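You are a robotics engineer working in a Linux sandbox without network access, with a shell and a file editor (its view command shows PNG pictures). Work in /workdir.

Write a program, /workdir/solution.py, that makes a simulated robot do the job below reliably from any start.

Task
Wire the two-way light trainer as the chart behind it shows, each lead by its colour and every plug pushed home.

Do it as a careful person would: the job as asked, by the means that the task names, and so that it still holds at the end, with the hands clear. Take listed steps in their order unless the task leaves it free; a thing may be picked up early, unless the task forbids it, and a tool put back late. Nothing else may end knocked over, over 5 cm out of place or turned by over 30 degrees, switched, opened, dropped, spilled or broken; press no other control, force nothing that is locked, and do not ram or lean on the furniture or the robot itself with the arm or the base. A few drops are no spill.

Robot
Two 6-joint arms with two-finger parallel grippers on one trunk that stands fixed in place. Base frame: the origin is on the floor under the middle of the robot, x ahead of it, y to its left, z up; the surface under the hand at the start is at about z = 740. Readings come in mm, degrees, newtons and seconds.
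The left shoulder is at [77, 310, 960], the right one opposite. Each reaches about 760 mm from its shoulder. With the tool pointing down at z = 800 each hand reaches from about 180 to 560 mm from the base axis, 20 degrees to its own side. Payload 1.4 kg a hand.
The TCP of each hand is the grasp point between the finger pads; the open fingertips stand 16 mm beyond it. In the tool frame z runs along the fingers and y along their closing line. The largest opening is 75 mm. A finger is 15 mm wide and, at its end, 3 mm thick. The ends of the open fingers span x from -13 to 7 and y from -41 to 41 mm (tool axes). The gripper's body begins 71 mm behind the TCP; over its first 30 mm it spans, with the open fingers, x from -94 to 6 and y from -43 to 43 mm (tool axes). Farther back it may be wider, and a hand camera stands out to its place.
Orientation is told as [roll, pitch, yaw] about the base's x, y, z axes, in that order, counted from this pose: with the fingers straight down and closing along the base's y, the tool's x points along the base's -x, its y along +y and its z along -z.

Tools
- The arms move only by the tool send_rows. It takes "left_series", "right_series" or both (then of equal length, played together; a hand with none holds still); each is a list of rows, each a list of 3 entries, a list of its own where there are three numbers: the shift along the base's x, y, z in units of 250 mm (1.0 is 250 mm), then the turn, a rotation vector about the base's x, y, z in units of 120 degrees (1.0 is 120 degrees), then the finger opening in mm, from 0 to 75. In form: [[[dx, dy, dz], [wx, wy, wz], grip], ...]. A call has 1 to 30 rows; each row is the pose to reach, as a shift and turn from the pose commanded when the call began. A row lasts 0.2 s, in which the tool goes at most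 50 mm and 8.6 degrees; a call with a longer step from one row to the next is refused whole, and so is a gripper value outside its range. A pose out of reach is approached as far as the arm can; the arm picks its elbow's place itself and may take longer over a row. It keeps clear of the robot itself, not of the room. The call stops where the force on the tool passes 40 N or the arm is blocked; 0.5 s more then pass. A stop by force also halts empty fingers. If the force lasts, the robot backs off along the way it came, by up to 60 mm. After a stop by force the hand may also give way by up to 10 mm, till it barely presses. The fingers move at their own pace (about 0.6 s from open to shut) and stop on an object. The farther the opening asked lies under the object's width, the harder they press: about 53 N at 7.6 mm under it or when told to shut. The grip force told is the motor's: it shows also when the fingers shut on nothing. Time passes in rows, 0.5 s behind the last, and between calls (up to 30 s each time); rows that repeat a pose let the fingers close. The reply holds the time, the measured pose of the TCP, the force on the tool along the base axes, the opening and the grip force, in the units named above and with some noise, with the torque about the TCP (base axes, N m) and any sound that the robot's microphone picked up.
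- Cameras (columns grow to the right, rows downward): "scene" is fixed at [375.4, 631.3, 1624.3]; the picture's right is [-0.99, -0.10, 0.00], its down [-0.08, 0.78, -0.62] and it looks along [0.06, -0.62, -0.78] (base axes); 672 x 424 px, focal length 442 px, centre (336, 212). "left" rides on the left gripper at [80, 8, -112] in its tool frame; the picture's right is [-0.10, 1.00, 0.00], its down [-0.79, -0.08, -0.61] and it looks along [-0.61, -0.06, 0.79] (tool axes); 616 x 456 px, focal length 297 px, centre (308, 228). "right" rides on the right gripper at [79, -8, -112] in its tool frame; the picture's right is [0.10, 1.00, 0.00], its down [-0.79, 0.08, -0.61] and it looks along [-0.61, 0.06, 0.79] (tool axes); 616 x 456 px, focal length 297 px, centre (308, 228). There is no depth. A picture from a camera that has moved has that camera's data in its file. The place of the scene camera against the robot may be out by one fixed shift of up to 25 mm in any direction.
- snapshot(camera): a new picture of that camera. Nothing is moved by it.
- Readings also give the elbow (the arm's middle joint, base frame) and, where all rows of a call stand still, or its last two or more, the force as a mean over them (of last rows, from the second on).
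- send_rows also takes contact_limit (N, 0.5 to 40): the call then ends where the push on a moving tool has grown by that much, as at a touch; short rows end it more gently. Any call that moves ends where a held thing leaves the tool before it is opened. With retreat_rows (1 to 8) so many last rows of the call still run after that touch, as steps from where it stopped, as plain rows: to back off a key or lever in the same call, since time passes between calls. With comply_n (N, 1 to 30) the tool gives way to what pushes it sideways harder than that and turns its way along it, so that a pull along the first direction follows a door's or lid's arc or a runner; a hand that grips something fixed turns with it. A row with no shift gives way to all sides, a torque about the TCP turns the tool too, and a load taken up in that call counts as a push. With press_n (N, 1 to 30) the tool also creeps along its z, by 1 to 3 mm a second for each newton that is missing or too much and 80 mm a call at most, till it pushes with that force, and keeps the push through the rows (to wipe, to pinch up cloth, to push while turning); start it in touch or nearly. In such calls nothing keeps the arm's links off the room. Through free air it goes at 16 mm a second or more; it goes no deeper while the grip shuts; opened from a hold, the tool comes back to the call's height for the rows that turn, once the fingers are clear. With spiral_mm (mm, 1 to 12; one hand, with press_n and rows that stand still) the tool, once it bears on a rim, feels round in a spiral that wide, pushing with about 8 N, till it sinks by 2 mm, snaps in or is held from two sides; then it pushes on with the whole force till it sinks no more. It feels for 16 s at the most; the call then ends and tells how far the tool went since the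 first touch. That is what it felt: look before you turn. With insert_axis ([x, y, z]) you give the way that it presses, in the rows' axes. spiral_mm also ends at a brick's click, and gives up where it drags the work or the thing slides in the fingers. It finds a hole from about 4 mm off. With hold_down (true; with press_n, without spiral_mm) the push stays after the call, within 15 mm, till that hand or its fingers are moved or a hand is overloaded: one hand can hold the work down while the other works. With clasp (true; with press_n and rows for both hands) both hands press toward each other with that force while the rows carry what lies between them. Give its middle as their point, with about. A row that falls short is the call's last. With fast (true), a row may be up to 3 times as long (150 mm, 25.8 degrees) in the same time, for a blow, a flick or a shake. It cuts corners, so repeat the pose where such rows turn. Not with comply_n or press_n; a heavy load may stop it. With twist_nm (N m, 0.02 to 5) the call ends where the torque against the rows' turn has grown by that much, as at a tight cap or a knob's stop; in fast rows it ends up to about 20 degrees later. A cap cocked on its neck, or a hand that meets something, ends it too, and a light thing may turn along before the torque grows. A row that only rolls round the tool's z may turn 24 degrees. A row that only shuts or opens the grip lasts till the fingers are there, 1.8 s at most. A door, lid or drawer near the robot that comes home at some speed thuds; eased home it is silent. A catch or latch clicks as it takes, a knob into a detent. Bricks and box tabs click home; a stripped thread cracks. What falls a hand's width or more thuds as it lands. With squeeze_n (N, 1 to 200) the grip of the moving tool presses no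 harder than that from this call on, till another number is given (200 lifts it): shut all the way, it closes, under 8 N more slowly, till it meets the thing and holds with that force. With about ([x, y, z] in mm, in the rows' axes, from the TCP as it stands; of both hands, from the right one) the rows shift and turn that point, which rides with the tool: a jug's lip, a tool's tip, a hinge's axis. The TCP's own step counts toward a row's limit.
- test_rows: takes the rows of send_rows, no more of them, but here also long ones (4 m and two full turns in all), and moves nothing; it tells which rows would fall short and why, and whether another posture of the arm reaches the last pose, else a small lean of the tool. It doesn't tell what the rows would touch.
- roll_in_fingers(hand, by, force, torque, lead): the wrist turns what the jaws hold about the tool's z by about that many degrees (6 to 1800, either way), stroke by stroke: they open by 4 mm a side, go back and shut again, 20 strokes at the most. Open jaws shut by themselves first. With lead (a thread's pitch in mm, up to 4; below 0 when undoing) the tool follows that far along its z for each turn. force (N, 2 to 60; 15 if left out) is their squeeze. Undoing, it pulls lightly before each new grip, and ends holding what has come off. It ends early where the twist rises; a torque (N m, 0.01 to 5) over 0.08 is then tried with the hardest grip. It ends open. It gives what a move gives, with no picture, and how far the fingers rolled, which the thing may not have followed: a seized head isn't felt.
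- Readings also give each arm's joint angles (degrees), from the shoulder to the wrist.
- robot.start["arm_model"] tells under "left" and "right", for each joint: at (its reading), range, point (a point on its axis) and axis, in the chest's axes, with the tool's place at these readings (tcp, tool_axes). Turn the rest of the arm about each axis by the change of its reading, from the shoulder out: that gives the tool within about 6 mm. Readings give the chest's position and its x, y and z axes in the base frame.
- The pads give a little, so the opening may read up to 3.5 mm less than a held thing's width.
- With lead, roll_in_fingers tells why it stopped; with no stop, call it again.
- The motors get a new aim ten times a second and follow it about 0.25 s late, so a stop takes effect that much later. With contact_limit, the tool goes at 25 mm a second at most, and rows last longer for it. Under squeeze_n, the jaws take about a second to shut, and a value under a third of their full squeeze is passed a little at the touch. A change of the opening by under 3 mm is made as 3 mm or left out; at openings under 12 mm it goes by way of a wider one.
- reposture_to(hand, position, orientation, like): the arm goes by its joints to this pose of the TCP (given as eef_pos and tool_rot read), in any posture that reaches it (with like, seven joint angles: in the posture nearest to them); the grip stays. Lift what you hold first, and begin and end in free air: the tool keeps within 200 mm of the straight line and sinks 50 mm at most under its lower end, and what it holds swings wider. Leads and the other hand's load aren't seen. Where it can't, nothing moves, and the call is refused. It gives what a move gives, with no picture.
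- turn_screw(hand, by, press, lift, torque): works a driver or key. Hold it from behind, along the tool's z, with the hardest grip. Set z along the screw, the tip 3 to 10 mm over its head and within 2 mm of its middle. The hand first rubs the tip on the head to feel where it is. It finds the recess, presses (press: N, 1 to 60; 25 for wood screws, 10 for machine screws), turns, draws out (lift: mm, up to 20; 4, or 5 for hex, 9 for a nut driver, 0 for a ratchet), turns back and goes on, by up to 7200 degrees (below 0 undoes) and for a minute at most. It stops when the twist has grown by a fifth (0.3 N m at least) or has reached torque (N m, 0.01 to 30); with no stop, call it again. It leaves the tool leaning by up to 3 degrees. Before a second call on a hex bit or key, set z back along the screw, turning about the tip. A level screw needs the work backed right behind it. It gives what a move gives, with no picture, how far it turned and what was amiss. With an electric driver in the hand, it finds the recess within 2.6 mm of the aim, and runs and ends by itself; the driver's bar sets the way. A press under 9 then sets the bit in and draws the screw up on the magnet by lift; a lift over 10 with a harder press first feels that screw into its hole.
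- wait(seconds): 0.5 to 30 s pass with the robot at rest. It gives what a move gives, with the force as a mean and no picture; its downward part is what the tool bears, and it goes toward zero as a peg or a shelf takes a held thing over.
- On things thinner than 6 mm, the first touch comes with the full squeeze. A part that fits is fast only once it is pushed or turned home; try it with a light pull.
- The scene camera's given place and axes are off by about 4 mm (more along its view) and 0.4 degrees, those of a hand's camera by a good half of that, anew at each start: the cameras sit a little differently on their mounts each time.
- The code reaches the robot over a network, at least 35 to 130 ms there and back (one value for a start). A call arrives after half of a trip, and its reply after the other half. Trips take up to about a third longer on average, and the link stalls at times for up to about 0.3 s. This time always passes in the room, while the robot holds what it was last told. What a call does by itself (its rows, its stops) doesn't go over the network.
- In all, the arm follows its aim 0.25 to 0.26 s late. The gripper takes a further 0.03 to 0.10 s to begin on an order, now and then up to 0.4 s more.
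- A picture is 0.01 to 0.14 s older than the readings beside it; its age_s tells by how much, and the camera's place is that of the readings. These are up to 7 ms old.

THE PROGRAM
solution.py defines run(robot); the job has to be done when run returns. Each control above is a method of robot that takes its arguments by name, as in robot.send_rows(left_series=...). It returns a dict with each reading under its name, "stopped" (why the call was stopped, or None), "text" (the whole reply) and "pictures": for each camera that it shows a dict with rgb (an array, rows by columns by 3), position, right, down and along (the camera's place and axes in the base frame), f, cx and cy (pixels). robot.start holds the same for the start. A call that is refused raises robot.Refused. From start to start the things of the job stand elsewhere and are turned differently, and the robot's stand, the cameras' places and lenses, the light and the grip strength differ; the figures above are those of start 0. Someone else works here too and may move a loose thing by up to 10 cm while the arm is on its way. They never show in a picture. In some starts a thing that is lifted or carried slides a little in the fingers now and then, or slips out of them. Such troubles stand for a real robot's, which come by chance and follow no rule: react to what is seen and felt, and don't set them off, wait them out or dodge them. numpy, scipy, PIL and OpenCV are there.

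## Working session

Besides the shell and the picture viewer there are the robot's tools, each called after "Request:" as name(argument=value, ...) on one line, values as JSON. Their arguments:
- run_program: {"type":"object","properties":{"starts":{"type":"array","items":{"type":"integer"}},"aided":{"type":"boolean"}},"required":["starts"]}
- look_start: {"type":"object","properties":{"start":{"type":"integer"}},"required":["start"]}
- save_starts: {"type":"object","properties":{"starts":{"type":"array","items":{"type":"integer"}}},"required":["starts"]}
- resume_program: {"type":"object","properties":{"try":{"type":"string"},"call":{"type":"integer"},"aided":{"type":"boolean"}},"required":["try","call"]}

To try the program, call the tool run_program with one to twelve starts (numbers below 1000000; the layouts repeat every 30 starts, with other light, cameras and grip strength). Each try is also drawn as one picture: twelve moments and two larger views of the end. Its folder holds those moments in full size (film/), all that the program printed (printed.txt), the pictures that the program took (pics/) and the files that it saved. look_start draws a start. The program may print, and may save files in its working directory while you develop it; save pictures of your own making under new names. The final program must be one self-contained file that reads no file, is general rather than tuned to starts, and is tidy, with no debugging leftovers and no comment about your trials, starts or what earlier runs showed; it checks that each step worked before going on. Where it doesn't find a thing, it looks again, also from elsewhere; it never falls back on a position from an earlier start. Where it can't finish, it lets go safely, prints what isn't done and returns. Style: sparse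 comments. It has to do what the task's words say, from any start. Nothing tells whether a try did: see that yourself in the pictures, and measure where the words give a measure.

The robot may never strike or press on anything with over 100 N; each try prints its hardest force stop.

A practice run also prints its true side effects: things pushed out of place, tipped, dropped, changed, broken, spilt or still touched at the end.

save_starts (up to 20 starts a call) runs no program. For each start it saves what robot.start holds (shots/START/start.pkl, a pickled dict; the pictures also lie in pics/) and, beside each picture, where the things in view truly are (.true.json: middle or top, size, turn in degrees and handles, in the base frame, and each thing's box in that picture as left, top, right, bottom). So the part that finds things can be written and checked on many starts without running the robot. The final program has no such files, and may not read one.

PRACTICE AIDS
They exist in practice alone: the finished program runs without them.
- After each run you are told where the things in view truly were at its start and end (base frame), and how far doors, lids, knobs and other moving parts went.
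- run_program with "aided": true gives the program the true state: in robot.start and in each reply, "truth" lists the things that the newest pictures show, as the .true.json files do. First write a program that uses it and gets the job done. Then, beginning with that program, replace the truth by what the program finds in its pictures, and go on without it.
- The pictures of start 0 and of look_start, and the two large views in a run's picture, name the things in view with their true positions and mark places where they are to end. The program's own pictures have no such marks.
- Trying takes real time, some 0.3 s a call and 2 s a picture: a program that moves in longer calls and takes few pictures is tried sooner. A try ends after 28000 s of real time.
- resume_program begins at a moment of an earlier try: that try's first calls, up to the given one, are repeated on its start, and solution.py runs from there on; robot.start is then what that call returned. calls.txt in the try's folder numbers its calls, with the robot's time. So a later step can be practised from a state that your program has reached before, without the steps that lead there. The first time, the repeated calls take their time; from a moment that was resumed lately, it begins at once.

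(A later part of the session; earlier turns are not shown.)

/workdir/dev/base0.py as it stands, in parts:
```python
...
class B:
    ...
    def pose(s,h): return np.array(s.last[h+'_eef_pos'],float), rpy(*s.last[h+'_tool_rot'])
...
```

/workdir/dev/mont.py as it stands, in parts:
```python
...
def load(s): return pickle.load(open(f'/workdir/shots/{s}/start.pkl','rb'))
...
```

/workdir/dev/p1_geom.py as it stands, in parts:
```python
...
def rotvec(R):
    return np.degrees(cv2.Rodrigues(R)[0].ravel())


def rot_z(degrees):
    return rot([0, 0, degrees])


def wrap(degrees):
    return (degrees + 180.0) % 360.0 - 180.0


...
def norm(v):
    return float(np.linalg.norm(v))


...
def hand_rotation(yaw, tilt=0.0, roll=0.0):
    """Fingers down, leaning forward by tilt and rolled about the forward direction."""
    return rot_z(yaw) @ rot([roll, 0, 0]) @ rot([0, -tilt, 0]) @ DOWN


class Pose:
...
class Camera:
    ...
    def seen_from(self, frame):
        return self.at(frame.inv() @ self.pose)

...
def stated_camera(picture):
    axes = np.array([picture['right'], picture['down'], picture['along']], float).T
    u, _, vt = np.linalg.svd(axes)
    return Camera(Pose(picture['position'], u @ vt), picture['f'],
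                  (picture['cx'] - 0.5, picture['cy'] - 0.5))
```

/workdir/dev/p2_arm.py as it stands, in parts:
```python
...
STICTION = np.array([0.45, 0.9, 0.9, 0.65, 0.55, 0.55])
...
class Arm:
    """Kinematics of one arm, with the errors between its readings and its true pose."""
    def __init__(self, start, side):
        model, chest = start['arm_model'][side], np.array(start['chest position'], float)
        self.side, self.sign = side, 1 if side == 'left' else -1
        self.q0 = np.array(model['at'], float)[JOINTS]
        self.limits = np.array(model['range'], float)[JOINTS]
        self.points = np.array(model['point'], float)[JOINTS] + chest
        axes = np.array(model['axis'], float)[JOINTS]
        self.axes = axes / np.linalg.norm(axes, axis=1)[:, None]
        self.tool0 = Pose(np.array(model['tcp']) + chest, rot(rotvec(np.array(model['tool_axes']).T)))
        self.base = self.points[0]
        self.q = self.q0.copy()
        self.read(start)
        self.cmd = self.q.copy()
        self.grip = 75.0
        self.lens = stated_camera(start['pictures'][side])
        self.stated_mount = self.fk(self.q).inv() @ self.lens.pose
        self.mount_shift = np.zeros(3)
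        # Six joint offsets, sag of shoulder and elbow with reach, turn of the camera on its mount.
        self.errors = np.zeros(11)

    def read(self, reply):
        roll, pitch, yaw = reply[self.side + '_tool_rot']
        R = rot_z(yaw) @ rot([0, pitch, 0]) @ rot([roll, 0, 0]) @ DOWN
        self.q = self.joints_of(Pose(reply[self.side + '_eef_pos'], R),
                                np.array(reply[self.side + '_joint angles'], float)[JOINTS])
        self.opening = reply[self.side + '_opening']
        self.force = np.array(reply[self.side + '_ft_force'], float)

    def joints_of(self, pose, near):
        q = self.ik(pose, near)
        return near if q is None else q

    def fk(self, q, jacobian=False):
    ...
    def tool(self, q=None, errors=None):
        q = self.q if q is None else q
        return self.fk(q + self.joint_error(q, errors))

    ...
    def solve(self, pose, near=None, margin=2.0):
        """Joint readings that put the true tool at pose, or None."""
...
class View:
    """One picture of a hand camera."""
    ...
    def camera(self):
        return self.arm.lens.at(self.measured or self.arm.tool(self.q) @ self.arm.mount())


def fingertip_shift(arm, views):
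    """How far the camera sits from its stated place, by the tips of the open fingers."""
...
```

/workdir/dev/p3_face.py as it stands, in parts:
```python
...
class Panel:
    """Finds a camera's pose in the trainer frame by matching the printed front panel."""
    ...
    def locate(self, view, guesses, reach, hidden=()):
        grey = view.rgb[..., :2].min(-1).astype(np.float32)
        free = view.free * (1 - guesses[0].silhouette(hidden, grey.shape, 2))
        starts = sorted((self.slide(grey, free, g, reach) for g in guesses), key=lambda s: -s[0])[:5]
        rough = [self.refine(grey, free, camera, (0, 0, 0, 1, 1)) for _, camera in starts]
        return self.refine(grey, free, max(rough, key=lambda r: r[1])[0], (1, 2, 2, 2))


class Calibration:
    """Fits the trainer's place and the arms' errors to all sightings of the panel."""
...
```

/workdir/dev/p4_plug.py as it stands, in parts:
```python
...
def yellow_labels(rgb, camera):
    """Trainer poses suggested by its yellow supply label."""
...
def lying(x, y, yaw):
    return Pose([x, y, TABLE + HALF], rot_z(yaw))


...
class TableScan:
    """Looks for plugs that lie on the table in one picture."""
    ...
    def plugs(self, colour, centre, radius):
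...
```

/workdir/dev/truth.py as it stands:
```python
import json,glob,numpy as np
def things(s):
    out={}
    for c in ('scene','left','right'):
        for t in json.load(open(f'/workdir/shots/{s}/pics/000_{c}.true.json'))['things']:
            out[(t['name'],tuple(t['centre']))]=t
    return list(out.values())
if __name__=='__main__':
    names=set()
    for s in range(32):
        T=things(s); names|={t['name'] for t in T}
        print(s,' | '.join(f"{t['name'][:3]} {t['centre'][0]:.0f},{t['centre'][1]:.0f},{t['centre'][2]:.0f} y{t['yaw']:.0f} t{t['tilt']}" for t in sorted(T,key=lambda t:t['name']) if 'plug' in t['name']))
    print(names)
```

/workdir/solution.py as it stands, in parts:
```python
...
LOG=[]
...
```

View /workdir/start0/pics/000_scene.png

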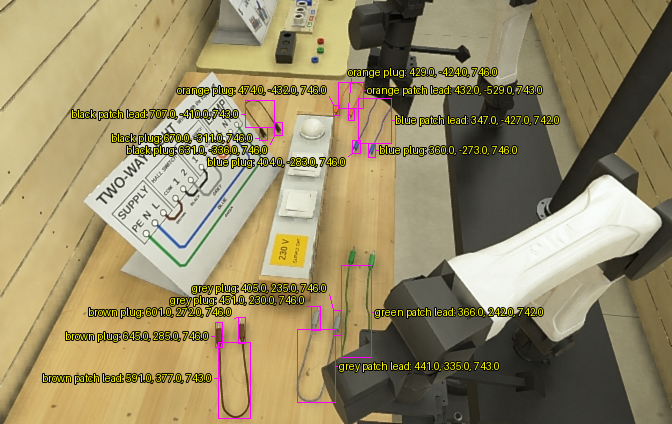

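```bash
cd /workdir/dev; cat > lib.py <<'EOF'
import json,sys,os
PARTS=[p for p in sorted(os.listdir('/workdir/dev')) if p[0]=='p' and p[1].isdigit() and p.endswith('.py')]
for _p in PARTS: exec(compile(open('/workdir/dev/'+_p).read(),'/workdir/dev/'+_p,'exec'))
np.set_printoptions(precision=1,suppress=True,linewidth=170)
EOF
cat > t_cal.py <<'EOF'
from lib import *
s=int(sys.argv[1])
st=pickle.load(open(f'/workdir/shots/{s}/start.pkl','rb'))
log=pickle.load(open(f'/workdir/runs/005_start{s}/log.pkl','rb'))
arms=[Arm(st,x) for x in SIDES]; A=dict(zip(SIDES,arms))
print(arms[0].limits, arms[0].axes, arms[0].points, arms[0].tool0.p)
for a in arms: print('tip',fingertip_shift(a,[View(a,st['pictures'][a.side])]))
p=st['pictures']['scene']; T=yellow_labels(p['rgb'],stated_camera(p))[0][1]
cal=Calibration(arms); cal.place=np.r_[T.p,T.yaw]; panel=Panel()
n=0;views=[]
for tag,rep,k in log:
    if tag!='snap':
        for a in arms: a.read(rep)
        continue
    a=A[k['c']]; v=View(a,rep['pictures'][a.side]); t=time.time()
    g=v.camera.seen_from(cal.trainer)
    guesses=[g] if len([x for x in cal.sightings if x[0] is a])>2 else [g.at(Pose(g.pose.p+[dx,0,0],rot([0,dp,dy])@g.pose.R)) for dx in (-25,0,25) for dy in (-4,0,4) for dp in (0,)]
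    cam,m,share,cov=panel.locate(v,guesses,(60,40)); t1=time.time()
    ok=share>0.8 and m>60
    d=cam.pose(cal.AHEAD)-g.pose(cal.AHEAD); w=rotvec(cam.pose.R@g.pose.R.T)
    if ok: cal.add(v,cam,cov)
    print(a.side[0],m,'%.2f'%share,d,w,cal.place,'%.2f %.2f'%(t1-t,time.time()-t1))
    views.append((v,rep.get('truth')))
for a in arms: print(a.errors)
pickle.dump((views,cal),open(f'tv{s}.pkl','wb'))
EOF
python3 t_cal.py 0
```

```text
[[-148.  173.]
 [ -88.  118.]
 [   2.  175.]
 [ -88.   88.]
 [   2.  178.]
 [-118.  118.]] [[ 0.   0.  -1. ]
 [-0.5  0.9  0. ]
 [-0.5  0.9  0. ]
 [-0.5  0.9  0. ]
 [ 0.9  0.5  0. ]
 [-0.  -0.   1. ]] [[  60.1  300.   919.1]
 [  77.3  310.2  960. ]
 [  97.5  322.2 1222.9]
 [ 313.6  450.7 1243.8]
 [ 348.3  471.3 1170.2]
 [ 314.4  451.8 1134.5]] [ 270.8  454.1 1003.4]
tip [ 0.4 -1.4  1.6]
tip [-3.4  0.4  0.3]
r 207 0.92 [ 17.7 -12.1   3.5] [-1.  -1.3 -1.8] [467.7 -71.1 779.8   2.4] 0.64 0.01
r 135 0.96 [ 6.3  0.2 -0.1] [-0.  -1.3  0.2] [471.7 -74.9 779.7   0.2] 0.64 0.01
r 214 0.94 [ 0.3 -3.5  0.7] [-0.2 -0.3 -0.1] [468.5 -75.8 779.9   0. ] 0.64 0.01
r 177 0.97 [-0.3  0.6 -1.8] [-0.3 -0.4 -0.3] [469.2 -75.7 779.7   0.1] 0.24 0.02
r 121 0.88 [-2.3  2.1  0.7] [ 0.2  0.  -0. ] [467.5 -76.6 779.6   0.2] 0.24 0.02
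r 110 0.97 [ 0.7 -1.  -0.6] [-0.3 -0.  -0.1] [467.5 -77.  779.5   0. ] 0.25 0.03
r 173 0.94 [-0.2  0.1 -2.4] [ 0.1 -0.7 -0.2] [468.1 -77.3 779.1  -0.1] 0.23 0.03
r 173 0.96 [-0.3  1.1  0.1] [-0.2  0.   0.1] [468.2 -77.4 779.1  -0. ] 0.24 0.03
r 172 0.93 [-0.9 -0.9  0.1] [-0.2 -0.   0. ] [468.1 -77.4 779.1  -0.1] 0.25 0.04
r 155 0.96 [ 0.7 -2.4 -2.1] [-0.3 -0.3 -0.1] [467.8 -77.8 779.   -0.2] 0.24 0.04
r 153 0.96 [-0.7 -0.6 -1.6] [-0.1 -0.1  0.3] [467.8 -77.9 779.   -0.2] 0.23 0.05
r 203 0.94 [-2.2  0.4  0.2] [-0.1  0.2  0.4] [467.9 -77.9 778.9  -0.3] 0.23 0.05
r 41 1.00 [-0.3  2.6  0.1] [ 0.1  0.2 -0.1] [467.9 -77.9 778.9  -0.3] 0.24 0.00
r 132 0.97 [ 1.3 -0.2  0. ] [ 0.6 -0.2  0.1] [467.8 -77.8 778.8  -0.4] 0.24 0.05
r 163 0.97 [ 0.9 -1.5  1.4] [ 0.4  0.3 -0.1] [468.2 -77.7 778.6  -0.4] 0.24 0.06
r 153 0.96 [ 0.5 -0.6  1.5] [ 0.1  0.2 -0.1] [468.3 -77.9 778.3  -0.5] 0.23 0.06
r 32 1.00 [ 1.   2.2 -2.5] [0.8 0.2 0.4] [468.3 -77.9 778.3  -0.5] 0.24 0.00
r 66 0.90 [-0.9  1.6 -0.7] [ 0.2 -0.1 -0.1] [467.9 -78.1 778.4  -0.4] 0.23 0.07
r 82 0.98 [-1.4  1.7 -0.4] [0.1 0.1 0.3] [467.5 -78.3 778.4  -0.4] 0.24 0.08
r 43 0.98 [ 0.9  1.2 -0.4] [0.2 0.2 0.4] [467.5 -78.3 778.4  -0.4] 0.24 0.00
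r 53 0.80 [ 0.1 -0.1 -1.6] [ 0.3 -0.4  0. ] [467.5 -78.3 778.4  -0.4] 0.24 0.00
r 64 0.85 [-1.3  2.2 -2.4] [ 0.6 -0.2  0.4] [467.1 -78.4 778.6  -0.3] 0.24 0.08
r 156 0.92 [ 0.9 -0.8  1.3] [ 0.3 -0.1  0.1] [467.  -78.3 778.6  -0.3] 0.24 0.08
r 156 0.92 [ 1.4 -1.8  1. ] [ 0.3  0.  -0. ] [467.  -78.  778.6  -0.3] 0.25 0.09
r 161 0.92 [ 1.2 -1.6  0.9] [ 0.2 -0.  -0. ] [466.9 -77.9 778.6  -0.3] 0.23 0.09
r 160 0.92 [0.2 0.3 0.6] [ 0.2 -0.   0.2] [466.9 -77.9 778.6  -0.3] 0.23 0.10
r 158 0.92 [0.1 0.4 0.3] [ 0.2 -0.   0.2] [466.9 -77.9 778.6  -0.3] 0.24 0.10
r 157 0.92 [0.1 0.2 0.6] [ 0.2 -0.   0.2] [466.9 -77.9 778.5  -0.3] 0.24 0.10
l 199 0.92 [-1.9 -6.3 -5. ] [-1.3  0.9  1.4] [466.6 -77.4 778.7  -0.2] 0.65 0.10
l 107 0.97 [-1.1 -2.3 -0.8] [-0.  -0.1  0. ] [467.3 -78.5 778.7  -0.4] 0.64 0.11
l 174 0.91 [-2.6 -2.1 -0.8] [ 0.   0.3 -0.5] [467.3 -78.4 778.5  -0.5] 0.67 0.11
l 170 0.97 [-1.6 -3.3  0.6] [-0.4 -0.4 -0.1] [467.  -77.6 778.4  -0.4] 0.23 0.12
l 187 0.95 [1.2 1.8 0.1] [ 0.1 -0.   0.1] [467.  -77.5 778.4  -0.4] 0.22 0.12
l 158 0.95 [ 2.   1.3 -1.2] [ 0.2 -0.3  0.2] [466.6 -76.7 778.3  -0.3] 0.24 0.13
l 116 0.90 [-1.9 -2.   0.6] [ 0.1 -0.5 -0.1] [466.5 -76.3 778.4  -0.3] 0.23 0.13
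l 220 0.95 [ 4.3 -3.2  6.6] [-1.1 -0.9  0.2] [466.3 -75.9 778.1  -0.3] 0.23 0.13
l 170 0.95 [ 1.5  0.8 -2.2] [-0.1  0.1  0.3] [466.3 -75.9 778.2  -0.3] 0.23 0.14
l 138 0.92 [-1.1 -0.7 -1.3] [ 0.4  0.2 -0.2] [466.3 -76.  778.1  -0.3] 0.22 0.14
l 130 0.97 [ 2.1  0.9 -0.5] [-0.2 -0.3  0.3] [466.2 -75.7 778.2  -0.3] 0.24 0.14
l 18 1.00 [-2.6 -1.5  0.7] [-0.1 -0.3 -0.2] [466.2 -75.7 778.2  -0.3] 0.24 0.00
l 153 0.94 [ 0.8  0.5 -0.7] [0.2 0.2 0. ] [466.2 -75.6 778.1  -0.3] 0.23 0.16
l 113 0.93 [-2.3 -1.5 -1.2] [ 0.3 -0.1 -0.1] [466.4 -75.9 778.   -0.3] 0.23 0.15
l 162 0.92 [-1.4 -1.2 -0.1] [ 0.5 -0.  -0.2] [466.4 -76.  777.9  -0.3] 0.22 0.15
l 174 0.92 [ 0.3  0.8 -0.6] [0.2 0.  0.2] [466.4 -75.9 777.9  -0.3] 0.23 0.16
l 40 1.00 [-2.2 -1.7  0.5] [ 0.2 -0.4 -0.1] [466.4 -75.9 777.9  -0.3] 0.23 0.00
l 48 0.98 [-1.4 -2.2 -0.1] [-0.  -0.4 -0.2] [466.4 -75.9 777.9  -0.3] 0.23 0.00
l 9 0.32 [ -1.7 -34.7  -1. ] [-0.9 -0.9 -1.1] [466.4 -75.9 777.9  -0.3] 0.24 0.00
l 62 0.73 [-1.7 -0.   1.6] [ 0.3 -0.7  0.2] [466.4 -75.9 777.9  -0.3] 0.22 0.00
l 50 0.98 [-1.4 -0.5  1. ] [ 0.2 -0.7  0.3] [466.4 -75.9 777.9  -0.3] 0.20 0.00
l 86 0.93 [-1.9 -2.  -0. ] [ 0.2 -0.5 -0.2] [466.4 -75.6 778.1  -0.4] 0.16 0.12
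[-0.2  0.3  0.7 -1.1 -2.   1.9  0.1  0.  -0.4 -0.4  0.6]
[ 0.3 -0.7  1.2 -1.1  2.2  2.6  0.5 -0.1  0.1 -0.5 -0.2]
```

```bash
cd /workdir/dev; cat > p5_move.py <<'EOF'
def glide(arm, start, goal, step=44.0, turn=7.5):
    """Tool poses from one joint vector to another: a straight line, turning as the joints would."""
    a, b = arm.fk(start), arm.fk(goal)
    count = max(1, int(np.ceil(norm(b.p - a.p) / step)))
    while True:
        poses = [Pose(a.p + (b.p - a.p) * s, arm.fk(start + (goal - start) * s).R)
                 for s in np.linspace(0, 1, count + 1)]
        worst = max(norm(rotvec(u.R @ v.R.T)) for u, v in zip(poses, poses[1:]))
        if worst <= turn:
            return poses[1:]
        count = max(count + 1, int(count * worst / turn))


class Rig:
    """Moves the arms and takes pictures."""
    DITHER = (1.3, -1.1, 0.9, -0.7, 0.5, -0.3, 0.0)

    def __init__(self, robot):
        self.robot = robot
        self.arms = [Arm(robot.start, side) for side in SIDES]
        self.reply = robot.start

    def play(self, paths, **options):
        """Plays lists of tool poses, one for each arm that moves; returns why it stopped, or None."""
        total, done = max(map(len, paths.values())), 0
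        paths = {arm: path + path[-1:] * (total - len(path)) for arm, path in paths.items()}
        while done < total:
            count = min(30, total - done)
            while any(norm(rotvec(pose.R @ arm.aim.R.T)) > 150
                      for arm, path in paths.items() for pose in path[done:done + count]):
                count -= 1
            series = {arm.side + '_series': [[((pose.p - arm.aim.p) / 250).tolist(),
                                              (rotvec(pose.R @ arm.aim.R.T) / 120).tolist(), float(arm.grip)]
                                             for pose in path[done:done + count]] for arm, path in paths.items()}
            self.reply = self.robot.send_rows(**series, **options)
            done += count
            for arm in self.arms:
                arm.read(self.reply)
            LOG.append(('move', {k: v for k, v in self.reply.items() if k != 'pictures'}, options))  #DBG
            if self.reply['stopped']: dbg('STOPPED', self.reply['clock'], self.reply['stopped'])  #DBG
            for arm, path in paths.items():
                arm.aim = path[done - 1]
                if self.reply['stopped'] or 'press_n' in options:
                    arm.aim = arm.fk(arm.q)
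                arm.cmd = arm.joints_of(arm.aim, arm.q)
            if self.reply['stopped']:
                return self.reply['stopped']
        return None

    def route(self, arm, goals, settle=0.0, **pace):
        path, q = [], arm.cmd
        for goal in goals:
            path += glide(arm, q, goal, **pace)
            q = goal
        # A dying swing about the goal lets the joints' friction go.
        return path + ([arm.fk(q + a * settle * STICTION) for a in self.DITHER] if settle else [])

    def move(self, arm, *goals, settle=0.0, step=44.0, **options):
        return self.play({arm: self.route(arm, goals, settle, step=step)}, **options)

    def grip(self, arm, opening, **options):
        arm.grip = opening
        return self.play({arm: [arm.aim]}, **options)

    def look(self, arm):
        reply = self.robot.snapshot(camera=arm.side)
        view = View(arm, reply['pictures'][arm.side])
        view.truth = reply.get('truth')  #DBG
        self.n = getattr(self, 'n', 0) + 1; view.n = self.n  #DBG
        LOG.append(('snap', dict(n=self.n, side=arm.side, picture={**reply['pictures'][arm.side], 'rgb': cv2.imencode('.png', view.rgb)[1]}, truth=view.truth, opening=arm.opening, errors=arm.errors.copy(), shift=arm.mount_shift.copy(), q=view.q), {}))  #DBG
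        return view
EOF
sed -i 's/        self.cmd = self.q.copy()/        self.cmd, self.aim = self.q.copy(), self.fk(self.q)/' p2_arm.py
cat > mk.sh <<'EOF'
#!/bin/bash
# usage: mk.sh parts... -> solution.py
cd /workdir/dev; cat "$@" > ../solution.py; python3 -m py_compile ../solution.py && wc -l ../solution.py
EOF
chmod +x mk.sh
cat > t_reach.py <<'EOF'
from lib import *
st=pickle.load(open(f'/workdir/shots/0/start.pkl','rb'))
a=Arm(st,'left')
for name,yaw,tilt,roll,z in (('ins',0,25,0,791),('ins30',0,30,0,791),('pick-90',-90,25,0,757),('pick+90',90,25,0,757),('pick-90r',-90,25,15,757),('pick-90r',-90,25,-15,757),('pick-125',-125,25,0,757),('pick-125',-125,25,-15,757),('high',0,25,0,1100),('high',0,50,0,1150)):
    print(name,yaw,tilt,roll)
    for x in range(760,239,-40):
        print('%4d '%x+''.join('#' if a.solve(Pose([x,y,z],hand_rotation(yaw,tilt,roll))) is not None else '.' for y in range(700,-401,-25)))
print('     '+''.join('|' if y%100==0 else ' ' for y in range(700,-401,-25)))
EOF
python3 t_reach.py | pr -3 -t -w 170 -l 300
```

```text
ins 0 25 0						  560 ......################.......................	   360 ....................###############..........
 760 .............................................	  520 ...####################......................	   320 ....................################.........
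 720 .............................................	  480 .######################......................	   280 ...................##################........
 680 .............................................	  440 ######################.......................	   240 ...................###################.......
 640 ............#########........................	  400 #####################........................	  pick-125 -125 25 -15
 600 .......###################...................	  360 #####################........................	   760 .............................................
 560 ....#########################................	  320 ####################.........................	   720 .............................................
 520 ..#############################..............	  280 ###################..........................	   680 .............................................
 480 .###############################.............	  240 ##################...........................	   640 .............................................
 440 ##################################...........	 pick-90r -90 25 15					   600 .............................................
 400 ###################################..........	  760 .............................................	   560 .............................................
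 360 ####################################.........	  720 .............................................	   520 .............................................
 320 ####################################.........	  680 .............................................	   480 ....................#........................
 280 #####################################........	  640 .............############....................	   440 ...................########..................
 240 #####################################........	  600 .........####################................	   400 ...................###########...............
ins30 0 30 0						  560 ..........#####################..............	   360 ...................#############.............
 760 .............................................	  520 ...........######################............	   320 ...................##############............
 720 .............................................	  480 ...........########################..........	   280 ..................#################..........
 680 .............................................	  440 ............########################.........	   240 ..................##################.........
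 640 .........###############.....................	  400 .............########################........	  high 0 25 0
 600 ......#####################..................	  360 .............#########################.......	   760 .............................................
 560 ...###########################...............	  320 ..............#########################......	   720 .............................................
 520 .###############################.............	  280 ...............########################......	   680 .............................................
 480 #################################............	  240 ...............#########################.....	   640 .............................................
 440 ##################################...........	 pick-90r -90 25 -15					   600 .............................................
 400 ###################################..........	  760 .............................................	   560 .............................................
 360 ####################################.........	  720 .............................................	   520 .............................................
 320 #####################################........	  680 .............................................	   480 .............................................
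 280 #####################################........	  640 .............................................	   440 ...........###########.......................
 240 #####################################........	  600 .............................................	   400 .........###############.....................
pick-90 -90 25 0					  560 .............................................	   360 ........#################....................
 760 .............................................	  520 ................########.....................	   320 ........#################....................
 720 .............................................	  480 ............################.................	   280 ........#################....................
 680 .............................................	  440 ..........#####################..............	   240 ............#########........................
 640 .............................................	  400 ..........#######################............	  high 0 50 0
 600 .............................................	  360 ...........########################..........	   760 .............................................
 560 ...........################..................	  320 ............########################.........	   720 .............................................
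 520 ..........####################...............	  280 .............########################........	   680 .............................................
 480 ..........######################.............	  240 .............#########################.......	   640 .............................................
 440 ...........#######################...........	 pick-125 -125 25 0					   600 .............................................
 400 ............########################.........	  760 .............................................	   560 ...........###########.......................
 360 ............#########################........	  720 .............................................	   520 ........#################....................
 320 .............#########################.......	  680 .............................................	   480 ......#####################..................
 280 ..............#########################......	  640 .............................................	   440 .....#######################.................
 240 ...............########################......	  600 .............................................	   400 ....#########################................
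pick+90 90 25 0						  560 .............................................	   360 ...###########################...............
 760 .............................................	  520 .....................######..................	   320 ....#########################................
 720 .............................................	  480 .....................#########...............	   280 .....#######################.................
 680 .............................................	  440 .....................###########.............	   240 ........#################....................
 640 .............................................	  400 ....................##############...........	       |   |   |   |   |   |   |   |   |   |   |   |
 600 .............................................
```

```bash
cd /workdir/dev; cat > x1.py <<'EOF'


class Job(Rig):
    def __init__(self, robot):
        super().__init__(robot)
        self.panel, self.calibration = Panel(), Calibration(self.arms)

    @property
    def trainer(self):
        return self.calibration.trainer

    def sight(self, view, hidden=()):
        guess = view.camera.seen_from(self.trainer)
        guesses = [guess]
        if sum(s[0] is view.arm for s in self.calibration.sightings) < 2:
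            guesses = [guess.at(Pose(guess.pose.p + [dx, 0, 0], rot([0, pitch, yaw]) @ guess.pose.R))
                       for dx in (-25, 0, 25) for pitch in (-2, 2) for yaw in (-5, 0, 5)]
        camera, matched, share, covariance = self.panel.locate(view, guesses, (70, 40) if len(guesses) > 1 else (16, 16), hidden)
        dbg('sight', view.n, view.arm.side, matched, int(100 * share), camera.pose(Calibration.AHEAD) - guess.pose(Calibration.AHEAD), rotvec(camera.pose.R @ guess.pose.R.T))
        if matched < 50 or share < 0.7:
            return None
        self.calibration.add(view, camera, covariance)
        return camera

    def reach(self, arm, pose, settle=1.0, **kw):
        q = arm.solve(pose)
        self.move(arm, q, settle=settle, **kw)
        t = arm.tool()
        dbg('reach', arm.side, settle, 't', self.reply['clock'], 'dq', np.round(arm.q - q, 2).tolist(), 'dp', t.p - pose.p, 'dR', rotvec(t.R @ pose.R.T), 'F', arm.force, 'o', arm.opening)
        return q


def truth_of(view, colour):
    return [(np.array(t['centre']) - 8 * rot_z(t['yaw'] + 90)[:, 0], wrap(t['yaw'] + 90)) for t in view.truth['things'] if t['name'] == colour + ' plug'] if isinstance(view.truth, dict) else \
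           [(np.array(t['centre']) - 8 * rot_z(t['yaw'] + 90)[:, 0], wrap(t['yaw'] + 90)) for t in view.truth if t['name'] == colour + ' plug']


def experiment(robot):
    job = Job(robot)
    p = robot.start['pictures']['scene']
    T = min(yellow_labels(p['rgb'], stated_camera(p)), key=lambda f: f[0])[1]
    job.calibration.place = np.r_[T.p, T.yaw]
    left, right = job.arms
    job.move(right, right.solve(Pose([260, -420, 1000], hand_rotation(-20))))
    arm = left
    views = [View(arm, robot.start['pictures'][arm.side])]
    poses = [(-130, 170, 90, -10, 10, 0), (-150, 60, 60, 10, 25, 10), (-120, 260, 110, -45, 15, -10), (-140, 120, 130, -5, 0, -12), (-90, 100, 40, 0, 25, 0)]
    for x, y, z, yaw, tilt, roll in poses:
        job.reach(arm, job.trainer @ Pose([x, y, z], hand_rotation(yaw, tilt, roll)), settle=0)
        views.append(job.look(arm))
        shift = fingertip_shift(arm, views)
        dbg('shift', shift)
        if shift is not None:
            arm.mount_shift = shift
        job.sight(views[-1])
        dbg(job.calibration.place, arm.errors)
    rng = np.random.default_rng(0)
    for i in range(15):
        job.reach(arm, Pose([rng.uniform(300, 420), rng.uniform(50, 300), rng.uniform(860, 900)], hand_rotation(rng.uniform(-60, 20), 25)), settle=(0, 1.0, 1.6)[i % 3])
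    plug = lying(404.5, 243, -93)
    for height in (110, 45):
        job.reach(arm, plug @ Pose([-8 - 0.3 * height, 0, 11.5 + height], hand_rotation(0, 25)))
        arm.grip = 30
        view = job.look(arm)
        found = TableScan(view.rgb, view.camera, view.free, job.trainer).plugs('grey', plug.p, 70)
        dbg('found', [(round(s, 2), np.round(f.p, 1).tolist(), round(f.yaw, 1)) for s, f in found], 'truth', [(np.round(a, 1).tolist(), b) for a, b in truth_of(view, 'grey')])
        if found:
            plug = min((f for s, f in found), key=lambda f: norm(f.p - plug.p))
        else:
            plug = lying(*min(truth_of(view, 'grey'), key=lambda t: norm(t[0] - plug.p))[0][:2], min(truth_of(view, 'grey'), key=lambda t: norm(t[0] - plug.p))[1])
    for height in (12, 3):
        job.reach(arm, plug @ Pose([-8, 0, 11.5 + height], hand_rotation(0, 25)))
        job.look(arm)
    for height in (1, -1, -3, -5, -7):
        job.reach(arm, plug @ Pose([-8, 0, 11.5 + height], hand_rotation(0, 25)), settle=0)
        dbg('   z', arm.tool().p, job.reply[arm.side + '_eef_pos'])
    job.look(arm)
    job.grip(arm, 0)
    dbg('grip', job.reply['text'])
    job.look(arm)
    job.reach(arm, plug @ Pose([-8, 0, 60], hand_rotation(0, 25)), settle=0)
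    job.look(arm)
    job.reach(arm, plug @ Pose([-60, -60, 110], hand_rotation(30, 25)), settle=0)
    job.look(arm)
    robot.snapshot(camera='scene')
    for x in (-100, -62):
        job.reach(arm, job.trainer @ Pose([x, SOCKET_Y[5], 11.5], hand_rotation(0, 25)))
        view = job.look(arm)
        job.sight(view)
    job.reach(arm, job.trainer @ Pose([-48, SOCKET_Y[5], 11.5], hand_rotation(0, 25)))
    view = job.look(arm)
    job.sight(view)
    dbg(job.calibration.place, arm.errors, view.truth)
    robot.snapshot(camera='scene')
    pickle.dump((job.calibration.place, job.calibration.sightings, job.arms), open('state.pkl', 'wb'))


def run(robot):
    try:
        experiment(robot)
    finally:
        pickle.dump(LOG, open('log.pkl', 'wb'))
EOF
python3 - <<'EOF'
from truth import things
for t in things(0): print(t)
EOF
./mk.sh p[1-5]_*.py x1.py
```

```text
{'name': 'brown patch lead', 'centre': [591.0, 377.0, 743.0], 'corners': [[586.0, 437.0, 742.0], [557.0, 427.0, 742.0], [592.0, 300.0, 746.0], [636.0, 314.0, 746.0]], 'top_z': 746.0, 'box': [551, 256, 616, 283]}
{'name': 'brown plug', 'centre': [645.0, 285.0, 746.0], 'size': [12.0, 12.0, 46.0], 'yaw': -162.0, 'tilt': 90, 'foot_top_z': [740.0, 752.0], 'box': [519, 279, 551, 289]}
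{'name': 'brown plug', 'centre': [601.0, 272.0, 746.0], 'size': [12.0, 12.0, 46.0], 'yaw': -162.0, 'tilt': 90, 'foot_top_z': [740.0, 752.0], 'box': [544, 264, 558, 272]}
{'name': 'black patch lead', 'centre': [707.0, -410.0, 743.0], 'corners': [[686.0, -337.0, 746.0], [647.0, -362.0, 746.0], [728.0, -466.0, 742.0], [753.0, -449.0, 742.0]], 'top_z': 746.0}
{'name': 'black plug', 'centre': [631.0, -336.0, 746.0], 'size': [12.0, 12.0, 46.0], 'yaw': 33.0, 'tilt': 90, 'foot_top_z': [740.0, 752.0]}
{'name': 'black plug', 'centre': [670.0, -311.0, 746.0], 'size': [12.0, 12.0, 46.0], 'yaw': 33.0, 'tilt': 90, 'foot_top_z': [740.0, 752.0], 'box': [222, 270, 232, 278]}
{'name': 'grey patch lead', 'centre': [441.0, 335.0, 743.0], 'corners': [[430.0, 395.0, 742.0], [409.0, 265.0, 746.0], [455.0, 259.0, 746.0], [462.0, 393.0, 742.0]], 'top_z': 746.0, 'box': [589, 178, 616, 211]}
{'name': 'grey plug', 'centre': [451.0, 230.0, 746.0], 'size': [12.0, 12.0, 46.0], 'yaw': 173.0, 'tilt': 90, 'foot_top_z': [740.0, 752.0], 'box': [554, 196, 589, 208]}
{'name': 'grey plug', 'centre': [405.0, 235.0, 746.0], 'size': [12.0, 12.0, 46.0], 'yaw': 173.0, 'tilt': 90, 'foot_top_z': [740.0, 752.0], 'box': [578, 169, 615, 183]}
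{'name': 'orange patch lead', 'centre': [432.0, -529.0, 743.0], 'corners': [[424.0, -453.0, 746.0], [404.0, -577.0, 742.0], [437.0, -587.0, 742.0], [469.0, -462.0, 746.0]], 'top_z': 746.0, 'box': [0, 126, 100, 180]}
{'name': 'orange plug', 'centre': [429.0, -424.0, 746.0], 'size': [12.0, 12.0, 46.0], 'yaw': -11.0, 'tilt': 90, 'foot_top_z': [740.0, 752.0], 'box': [94, 148, 137, 163]}
{'name': 'orange plug', 'centre': [474.0, -432.0, 746.0], 'size': [12.0, 12.0, 46.0], 'yaw': -11.0, 'tilt': 90, 'foot_top_z': [740.0, 752.0], 'box': [100, 176, 141, 190]}
{'name': 'blue patch lead', 'centre': [347.0, -427.0, 742.0], 'corners': [[353.0, -302.0, 746.0], [307.0, -528.0, 742.0], [338.0, -532.0, 742.0], [398.0, -313.0, 746.0]], 'top_z': 746.0, 'box': [0, 45, 195, 142]}
{'name': 'blue plug', 'centre': [360.0, -273.0, 746.0], 'size': [12.0, 12.0, 46.0], 'yaw': -13.0, 'tilt': 90, 'foot_top_z': [740.0, 752.0], 'box': [195, 104, 240, 122]}
{'name': 'blue plug', 'centre': [404.0, -283.0, 746.0], 'size': [12.0, 12.0, 46.0], 'yaw': -13.0, 'tilt': 90, 'foot_top_z': [740.0, 752.0], 'box': [193, 138, 235, 154]}
{'name': 'green patch lead', 'centre': [366.0, 242.0, 742.0], 'corners': [[380.0, 361.0, 742.0], [345.0, 360.0, 742.0], [345.0, 107.0, 746.0], [390.0, 101.0, 746.0]], 'top_z': 746.0, 'box': [505, 125, 616, 165]}
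769 ../solution.py
```

Request:
run_program(starts=[0], aided=true)

```text
start 0: the program crashed; ended at 22 s after 14 calls; force stops 0; side effects: none; picture: runs/006_start0/film.png
truly, at the start (base frame, mm): brown patch lead middle [591.0, 377.0, 743.0]; brown plug middle [645.0, 285.0, 746.0], turned -162.0 degrees; brown plug middle [601.0, 272.0, 746.0], turned -162.0 degrees; black patch lead middle [707.0, -410.0, 743.0]; black plug middle [631.0, -336.0, 746.0], turned 33.0 degrees; black plug middle [670.0, -311.0, 746.0], turned 33.0 degrees; grey patch lead middle [441.0, 335.0, 743.0]; grey plug middle [451.0, 230.0, 746.0], turned 173.0 degrees; grey plug middle [405.0, 235.0, 746.0], turned 173.0 degrees; orange patch lead middle [432.0, -529.0, 743.0]; orange plug middle [429.0, -424.0, 746.0], turned -11.0 degrees; orange plug middle [474.0, -432.0, 746.0], turned -11.0 degrees; blue patch lead middle [347.0, -427.0, 742.0]; blue plug middle [360.0, -273.0, 746.0], turned -13.0 degrees; blue plug middle [404.0, -283.0, 746.0], turned -13.0 degrees; green patch lead middle [366.0, 242.0, 742.0]
truly, at the end (base frame, mm): brown patch lead middle [591.0, 377.0, 743.0]; brown plug middle [645.0, 285.0, 746.0], turned -162.0 degrees; brown plug middle [601.0, 272.0, 746.0], turned -162.0 degrees; black patch lead middle [707.0, -410.0, 743.0]; black plug middle [631.0, -336.0, 746.0], turned 33.0 degrees; black plug middle [670.0, -311.0, 746.0], turned 33.0 degrees; grey patch lead middle [441.0, 335.0, 743.0]; grey plug middle [451.0, 230.0, 746.0], turned 173.0 degrees; grey plug middle [405.0, 235.0, 746.0], turned 173.0 degrees; orange patch lead middle [432.0, -529.0, 743.0]; orange plug middle [429.0, -424.0,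 746.0], turned -11.0 degrees; orange plug middle [474.0, -432.0, 746.0], turned -11.0 degrees; blue patch lead middle [347.0, -427.0, 742.0]; blue plug middle [360.0, -273.0, 746.0], turned -13.0 degrees; blue plug middle [404.0, -283.0, 746.0], turned -13.0 degrees; green patch lead middle [366.0, 242.0, 742.0]
Traceback (most recent call last):
  File "solution.py", line 767, in run
    experiment(robot)
    ~~~~~~~~~~^^^^^^^
  File "solution.py", line 726, in experiment
    job.reach(arm, Pose([rng.uniform(300, 420), rng.uniform(50, 300), rng.uniform(860, 900)], hand_rotation(rng.uniform(-60, 20), 25)), settle=(0, 1.0, 1.6)[i % 3])
    ~~~~~~~~~^^^^^^^^^^^^^^^^^^^^^^^^^^^^^^^^^^^^^^^^^^^^^^^^^^^^^^^^^^^^^^^^^^^^^^^^^^^^^^^^^^^^^^^^^^^^^^^^^^^^^^^^^^^^^^^^^^^^^^^^^^^^^^^^^^^^^^^^^^^^^^^^^^^^^^^
  File "solution.py", line 694, in reach
    self.move(arm, q, settle=settle, **kw)
    ~~~~~~~~~^^^^^^^^^^^^^^^^^^^^^^^^^^^^^
  File "solution.py", line 655, in move
    return self.play({arm: self.route(arm, goals, settle, step=step)}, **options)
           ~~~~~~~~~^^^^^^^^^^^^^^^^^^^^^^^^^^^^^^^^^^^^^^^^^^^^^^^^^^^^^^^^^^^^^
  File "solution.py", line 631, in play
    self.reply = self.robot.send_rows(**series, **options)
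                 ~~~~~~~~~~~~~~~~~~~~^^^^^^^^^^^^^^^^^^^^^
Refused: row 11 steps farther than a row can; nothing moved
```

```bash
cd /workdir; cat runs/006_start0/dbg.txt
```

```text
reach left 0 t 4.5 dq [0.01, -0.87, 1.04, 0.28, -0.0, -0.04] dp [-4.8, 3.4, 0.9] dR [0.3, 0.4, -0.0] F [-1.9, 0.8, -0.5] o 74.9
shift [0.4, -1.4, 1.5]
sight 1 left 161 95 [10.5, -11.6, 0.1] [-1.7, 0.6, 2.4]
[463.6, -80.5, 780.0, -1.7] [-0.0, 0.0, -0.0, -0.5, -1.6, 0.3, -0.0, 0.0, 0.0, 0.0, -0.0]
reach left 0 t 7.1 dq [-0.01, -0.89, 0.88, -0.45, -0.6, -0.12] dp [-2.1, 0.3, 2.0] dR [-0.7, 0.3, -0.1] F [0.4, 0.0, -0.8] o 74.9
shift [0.4, -1.4, 1.4]
sight 2 left 132 91 [-1.7, 0.9, -2.3] [0.1, -0.2, 0.1]
[465.0, -79.8, 780.0, -1.3] [0.0, 0.2, 0.0, -0.5, -1.7, 0.8, 0.2, 0.2, -0.1, -0.1, -0.0]
reach left 0 t 10.7 dq [0.58, 0.67, -0.45, 0.2, 0.7, 0.47] dp [0.0, -1.5, -1.9] dR [0.8, 0.3, -0.0] F [0.0, -1.1, -0.9] o 74.9
shift [0.4, -1.4, 1.4]
sight 3 left 127 92 [-0.5, -2.9, -0.1] [-0.0, -0.1, -0.3]
[463.5, -78.0, 780.1, -1.3] [-0.0, -0.2, 0.5, -0.6, -1.8, 0.6, 0.2, 0.3, -0.1, -0.1, -0.0]
reach left 0 t 13.1 dq [-0.26, -0.61, 0.8, -0.66, -0.43, -0.54] dp [-0.2, 1.1, 0.6] dR [-0.6, -0.2, -0.3] F [-0.9, 2.6, -1.1] o 74.9
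shift [0.4, -1.4, 1.5]
sight 4 left 142 97 [0.1, 0.9, -0.2] [0.2, -0.3, 0.1]
[463.8, -78.2, 780.2, -1.3] [0.0, -0.2, 0.5, -0.6, -1.7, 0.7, 0.2, 0.3, -0.1, -0.1, -0.0]
reach left 0 t 15.0 dq [-0.66, -0.85, -0.21, 0.46, -0.51, -0.91] dp [3.3, 2.2, 6.4] dR [-0.4, -0.1, -0.3] F [0.8, -0.2, 0.8] o 74.9
shift [0.4, -1.4, 1.5]
sight 5 left 152 90 [0.0, 0.2, 0.4] [-0.2, -0.0, -0.1]
[463.8, -78.2, 780.1, -1.3] [0.0, -0.2, 0.5, -0.6, -1.7, 0.7, 0.2, 0.3, -0.1, -0.1, -0.0]
reach left 0 t 17.7 dq [0.46, 0.86, -0.36, -0.25, 0.63, 0.45] dp [0.6, -1.9, -3.5] dR [0.5, 0.1, 0.2] F [1.4, -0.7, -0.8] o 74.9
reach left 1.0 t 21.4 dq [0.24, -0.16, 0.67, -0.05, 0.02, -0.05] dp [-3.6, -1.0, -2.5] dR [0.1, 0.5, -0.3] F [-0.3, 0.9, 0.1] o 74.9
```

```bash
cd /workdir/dev; sed -i 's/^STICTION = .*/STICTION = np.array([0.45, 0.9, -0.9, 0.65, 0.55, 0.55])/' p2_arm.py; sed -i 's/for i in range(15):/for i in range(18):/; s/settle=(0, 1.0, 1.6)\[i % 3\]/settle=(1.0, 1.6, 2.4)[i % 3]/' x1.py; ./mk.sh p[1-5]_*.py x1.py
```

```text
769 ../solution.py
```

Request:
run_program(starts=[0], aided=true)

```text
start 0: the program crashed; ended at 102 s after 57 calls; force stops 0; side effects: tw grey lead b is still touched; picture: runs/007_start0/film.png
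truly, at the start (base frame, mm): brown patch lead middle [591.0, 377.0, 743.0]; brown plug middle [645.0, 285.0, 746.0], turned -162.0 degrees; brown plug middle [601.0, 272.0, 746.0], turned -162.0 degrees; black patch lead middle [707.0, -410.0, 743.0]; black plug middle [631.0, -336.0, 746.0], turned 33.0 degrees; black plug middle [670.0, -311.0, 746.0], turned 33.0 degrees; grey patch lead middle [441.0, 335.0, 743.0]; grey plug middle [451.0, 230.0, 746.0], turned 173.0 degrees; grey plug middle [405.0, 235.0, 746.0], turned 173.0 degrees; orange patch lead middle [432.0, -529.0, 743.0]; orange plug middle [429.0, -424.0, 746.0], turned -11.0 degrees; orange plug middle [474.0, -432.0, 746.0], turned -11.0 degrees; blue patch lead middle [347.0, -427.0, 742.0]; blue plug middle [360.0, -273.0, 746.0], turned -13.0 degrees; blue plug middle [404.0, -283.0, 746.0], turned -13.0 degrees; green patch lead middle [366.0, 242.0, 742.0]
truly, at the end (base frame, mm): brown patch lead middle [591.0, 377.0, 743.0]; brown plug middle [645.0, 285.0, 746.0], turned -162.0 degrees; brown plug middle [601.0, 272.0, 746.0], turned -162.0 degrees; black patch lead middle [707.0, -410.0, 743.0]; black plug middle [631.0, -336.0, 746.0], turned 33.0 degrees; black plug middle [670.0, -311.0, 746.0], turned 33.0 degrees; grey patch lead middle [347.0, 51.0, 756.0]; grey plug middle [411.0, 189.0, 746.0], turned -38.0 degrees; grey plug middle [440.0, -44.0, 781.0], turned -91.0 degrees; orange patch lead middle [432.0, -529.0, 743.0]; orange plug middle [429.0, -424.0, 746.0], turned -11.0 degrees; orange plug middle [474.0, -432.0, 746.0], turned -11.0 degrees; blue patch lead middle [347.0, -427.0, 742.0]; blue plug middle [360.0, -273.0, 746.0], turned -13.0 degrees; blue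 plug middle [404.0, -283.0, 746.0], turned -13.0 degrees; green patch lead middle [365.0, 242.0, 742.0]
Traceback (most recent call last):
  File "solution.py", line 767, in run
    experiment(robot)
    ~~~~~~~~~~^^^^^^^
  File "solution.py", line 762, in experiment
    pickle.dump((job.calibration.place, job.calibration.sightings, job.arms), open('state.pkl', 'wb'))
    ~~~~~~~~~~~^^^^^^^^^^^^^^^^^^^^^^^^^^^^^^^^^^^^^^^^^^^^^^^^^^^^^^^^^^^^^^^^^^^^^^^^^^^^^^^^^^^^^^^
_pickle.PicklingError: Can't pickle <class '<run_path>.Arm'>: import of module '<run_path>' failed
```

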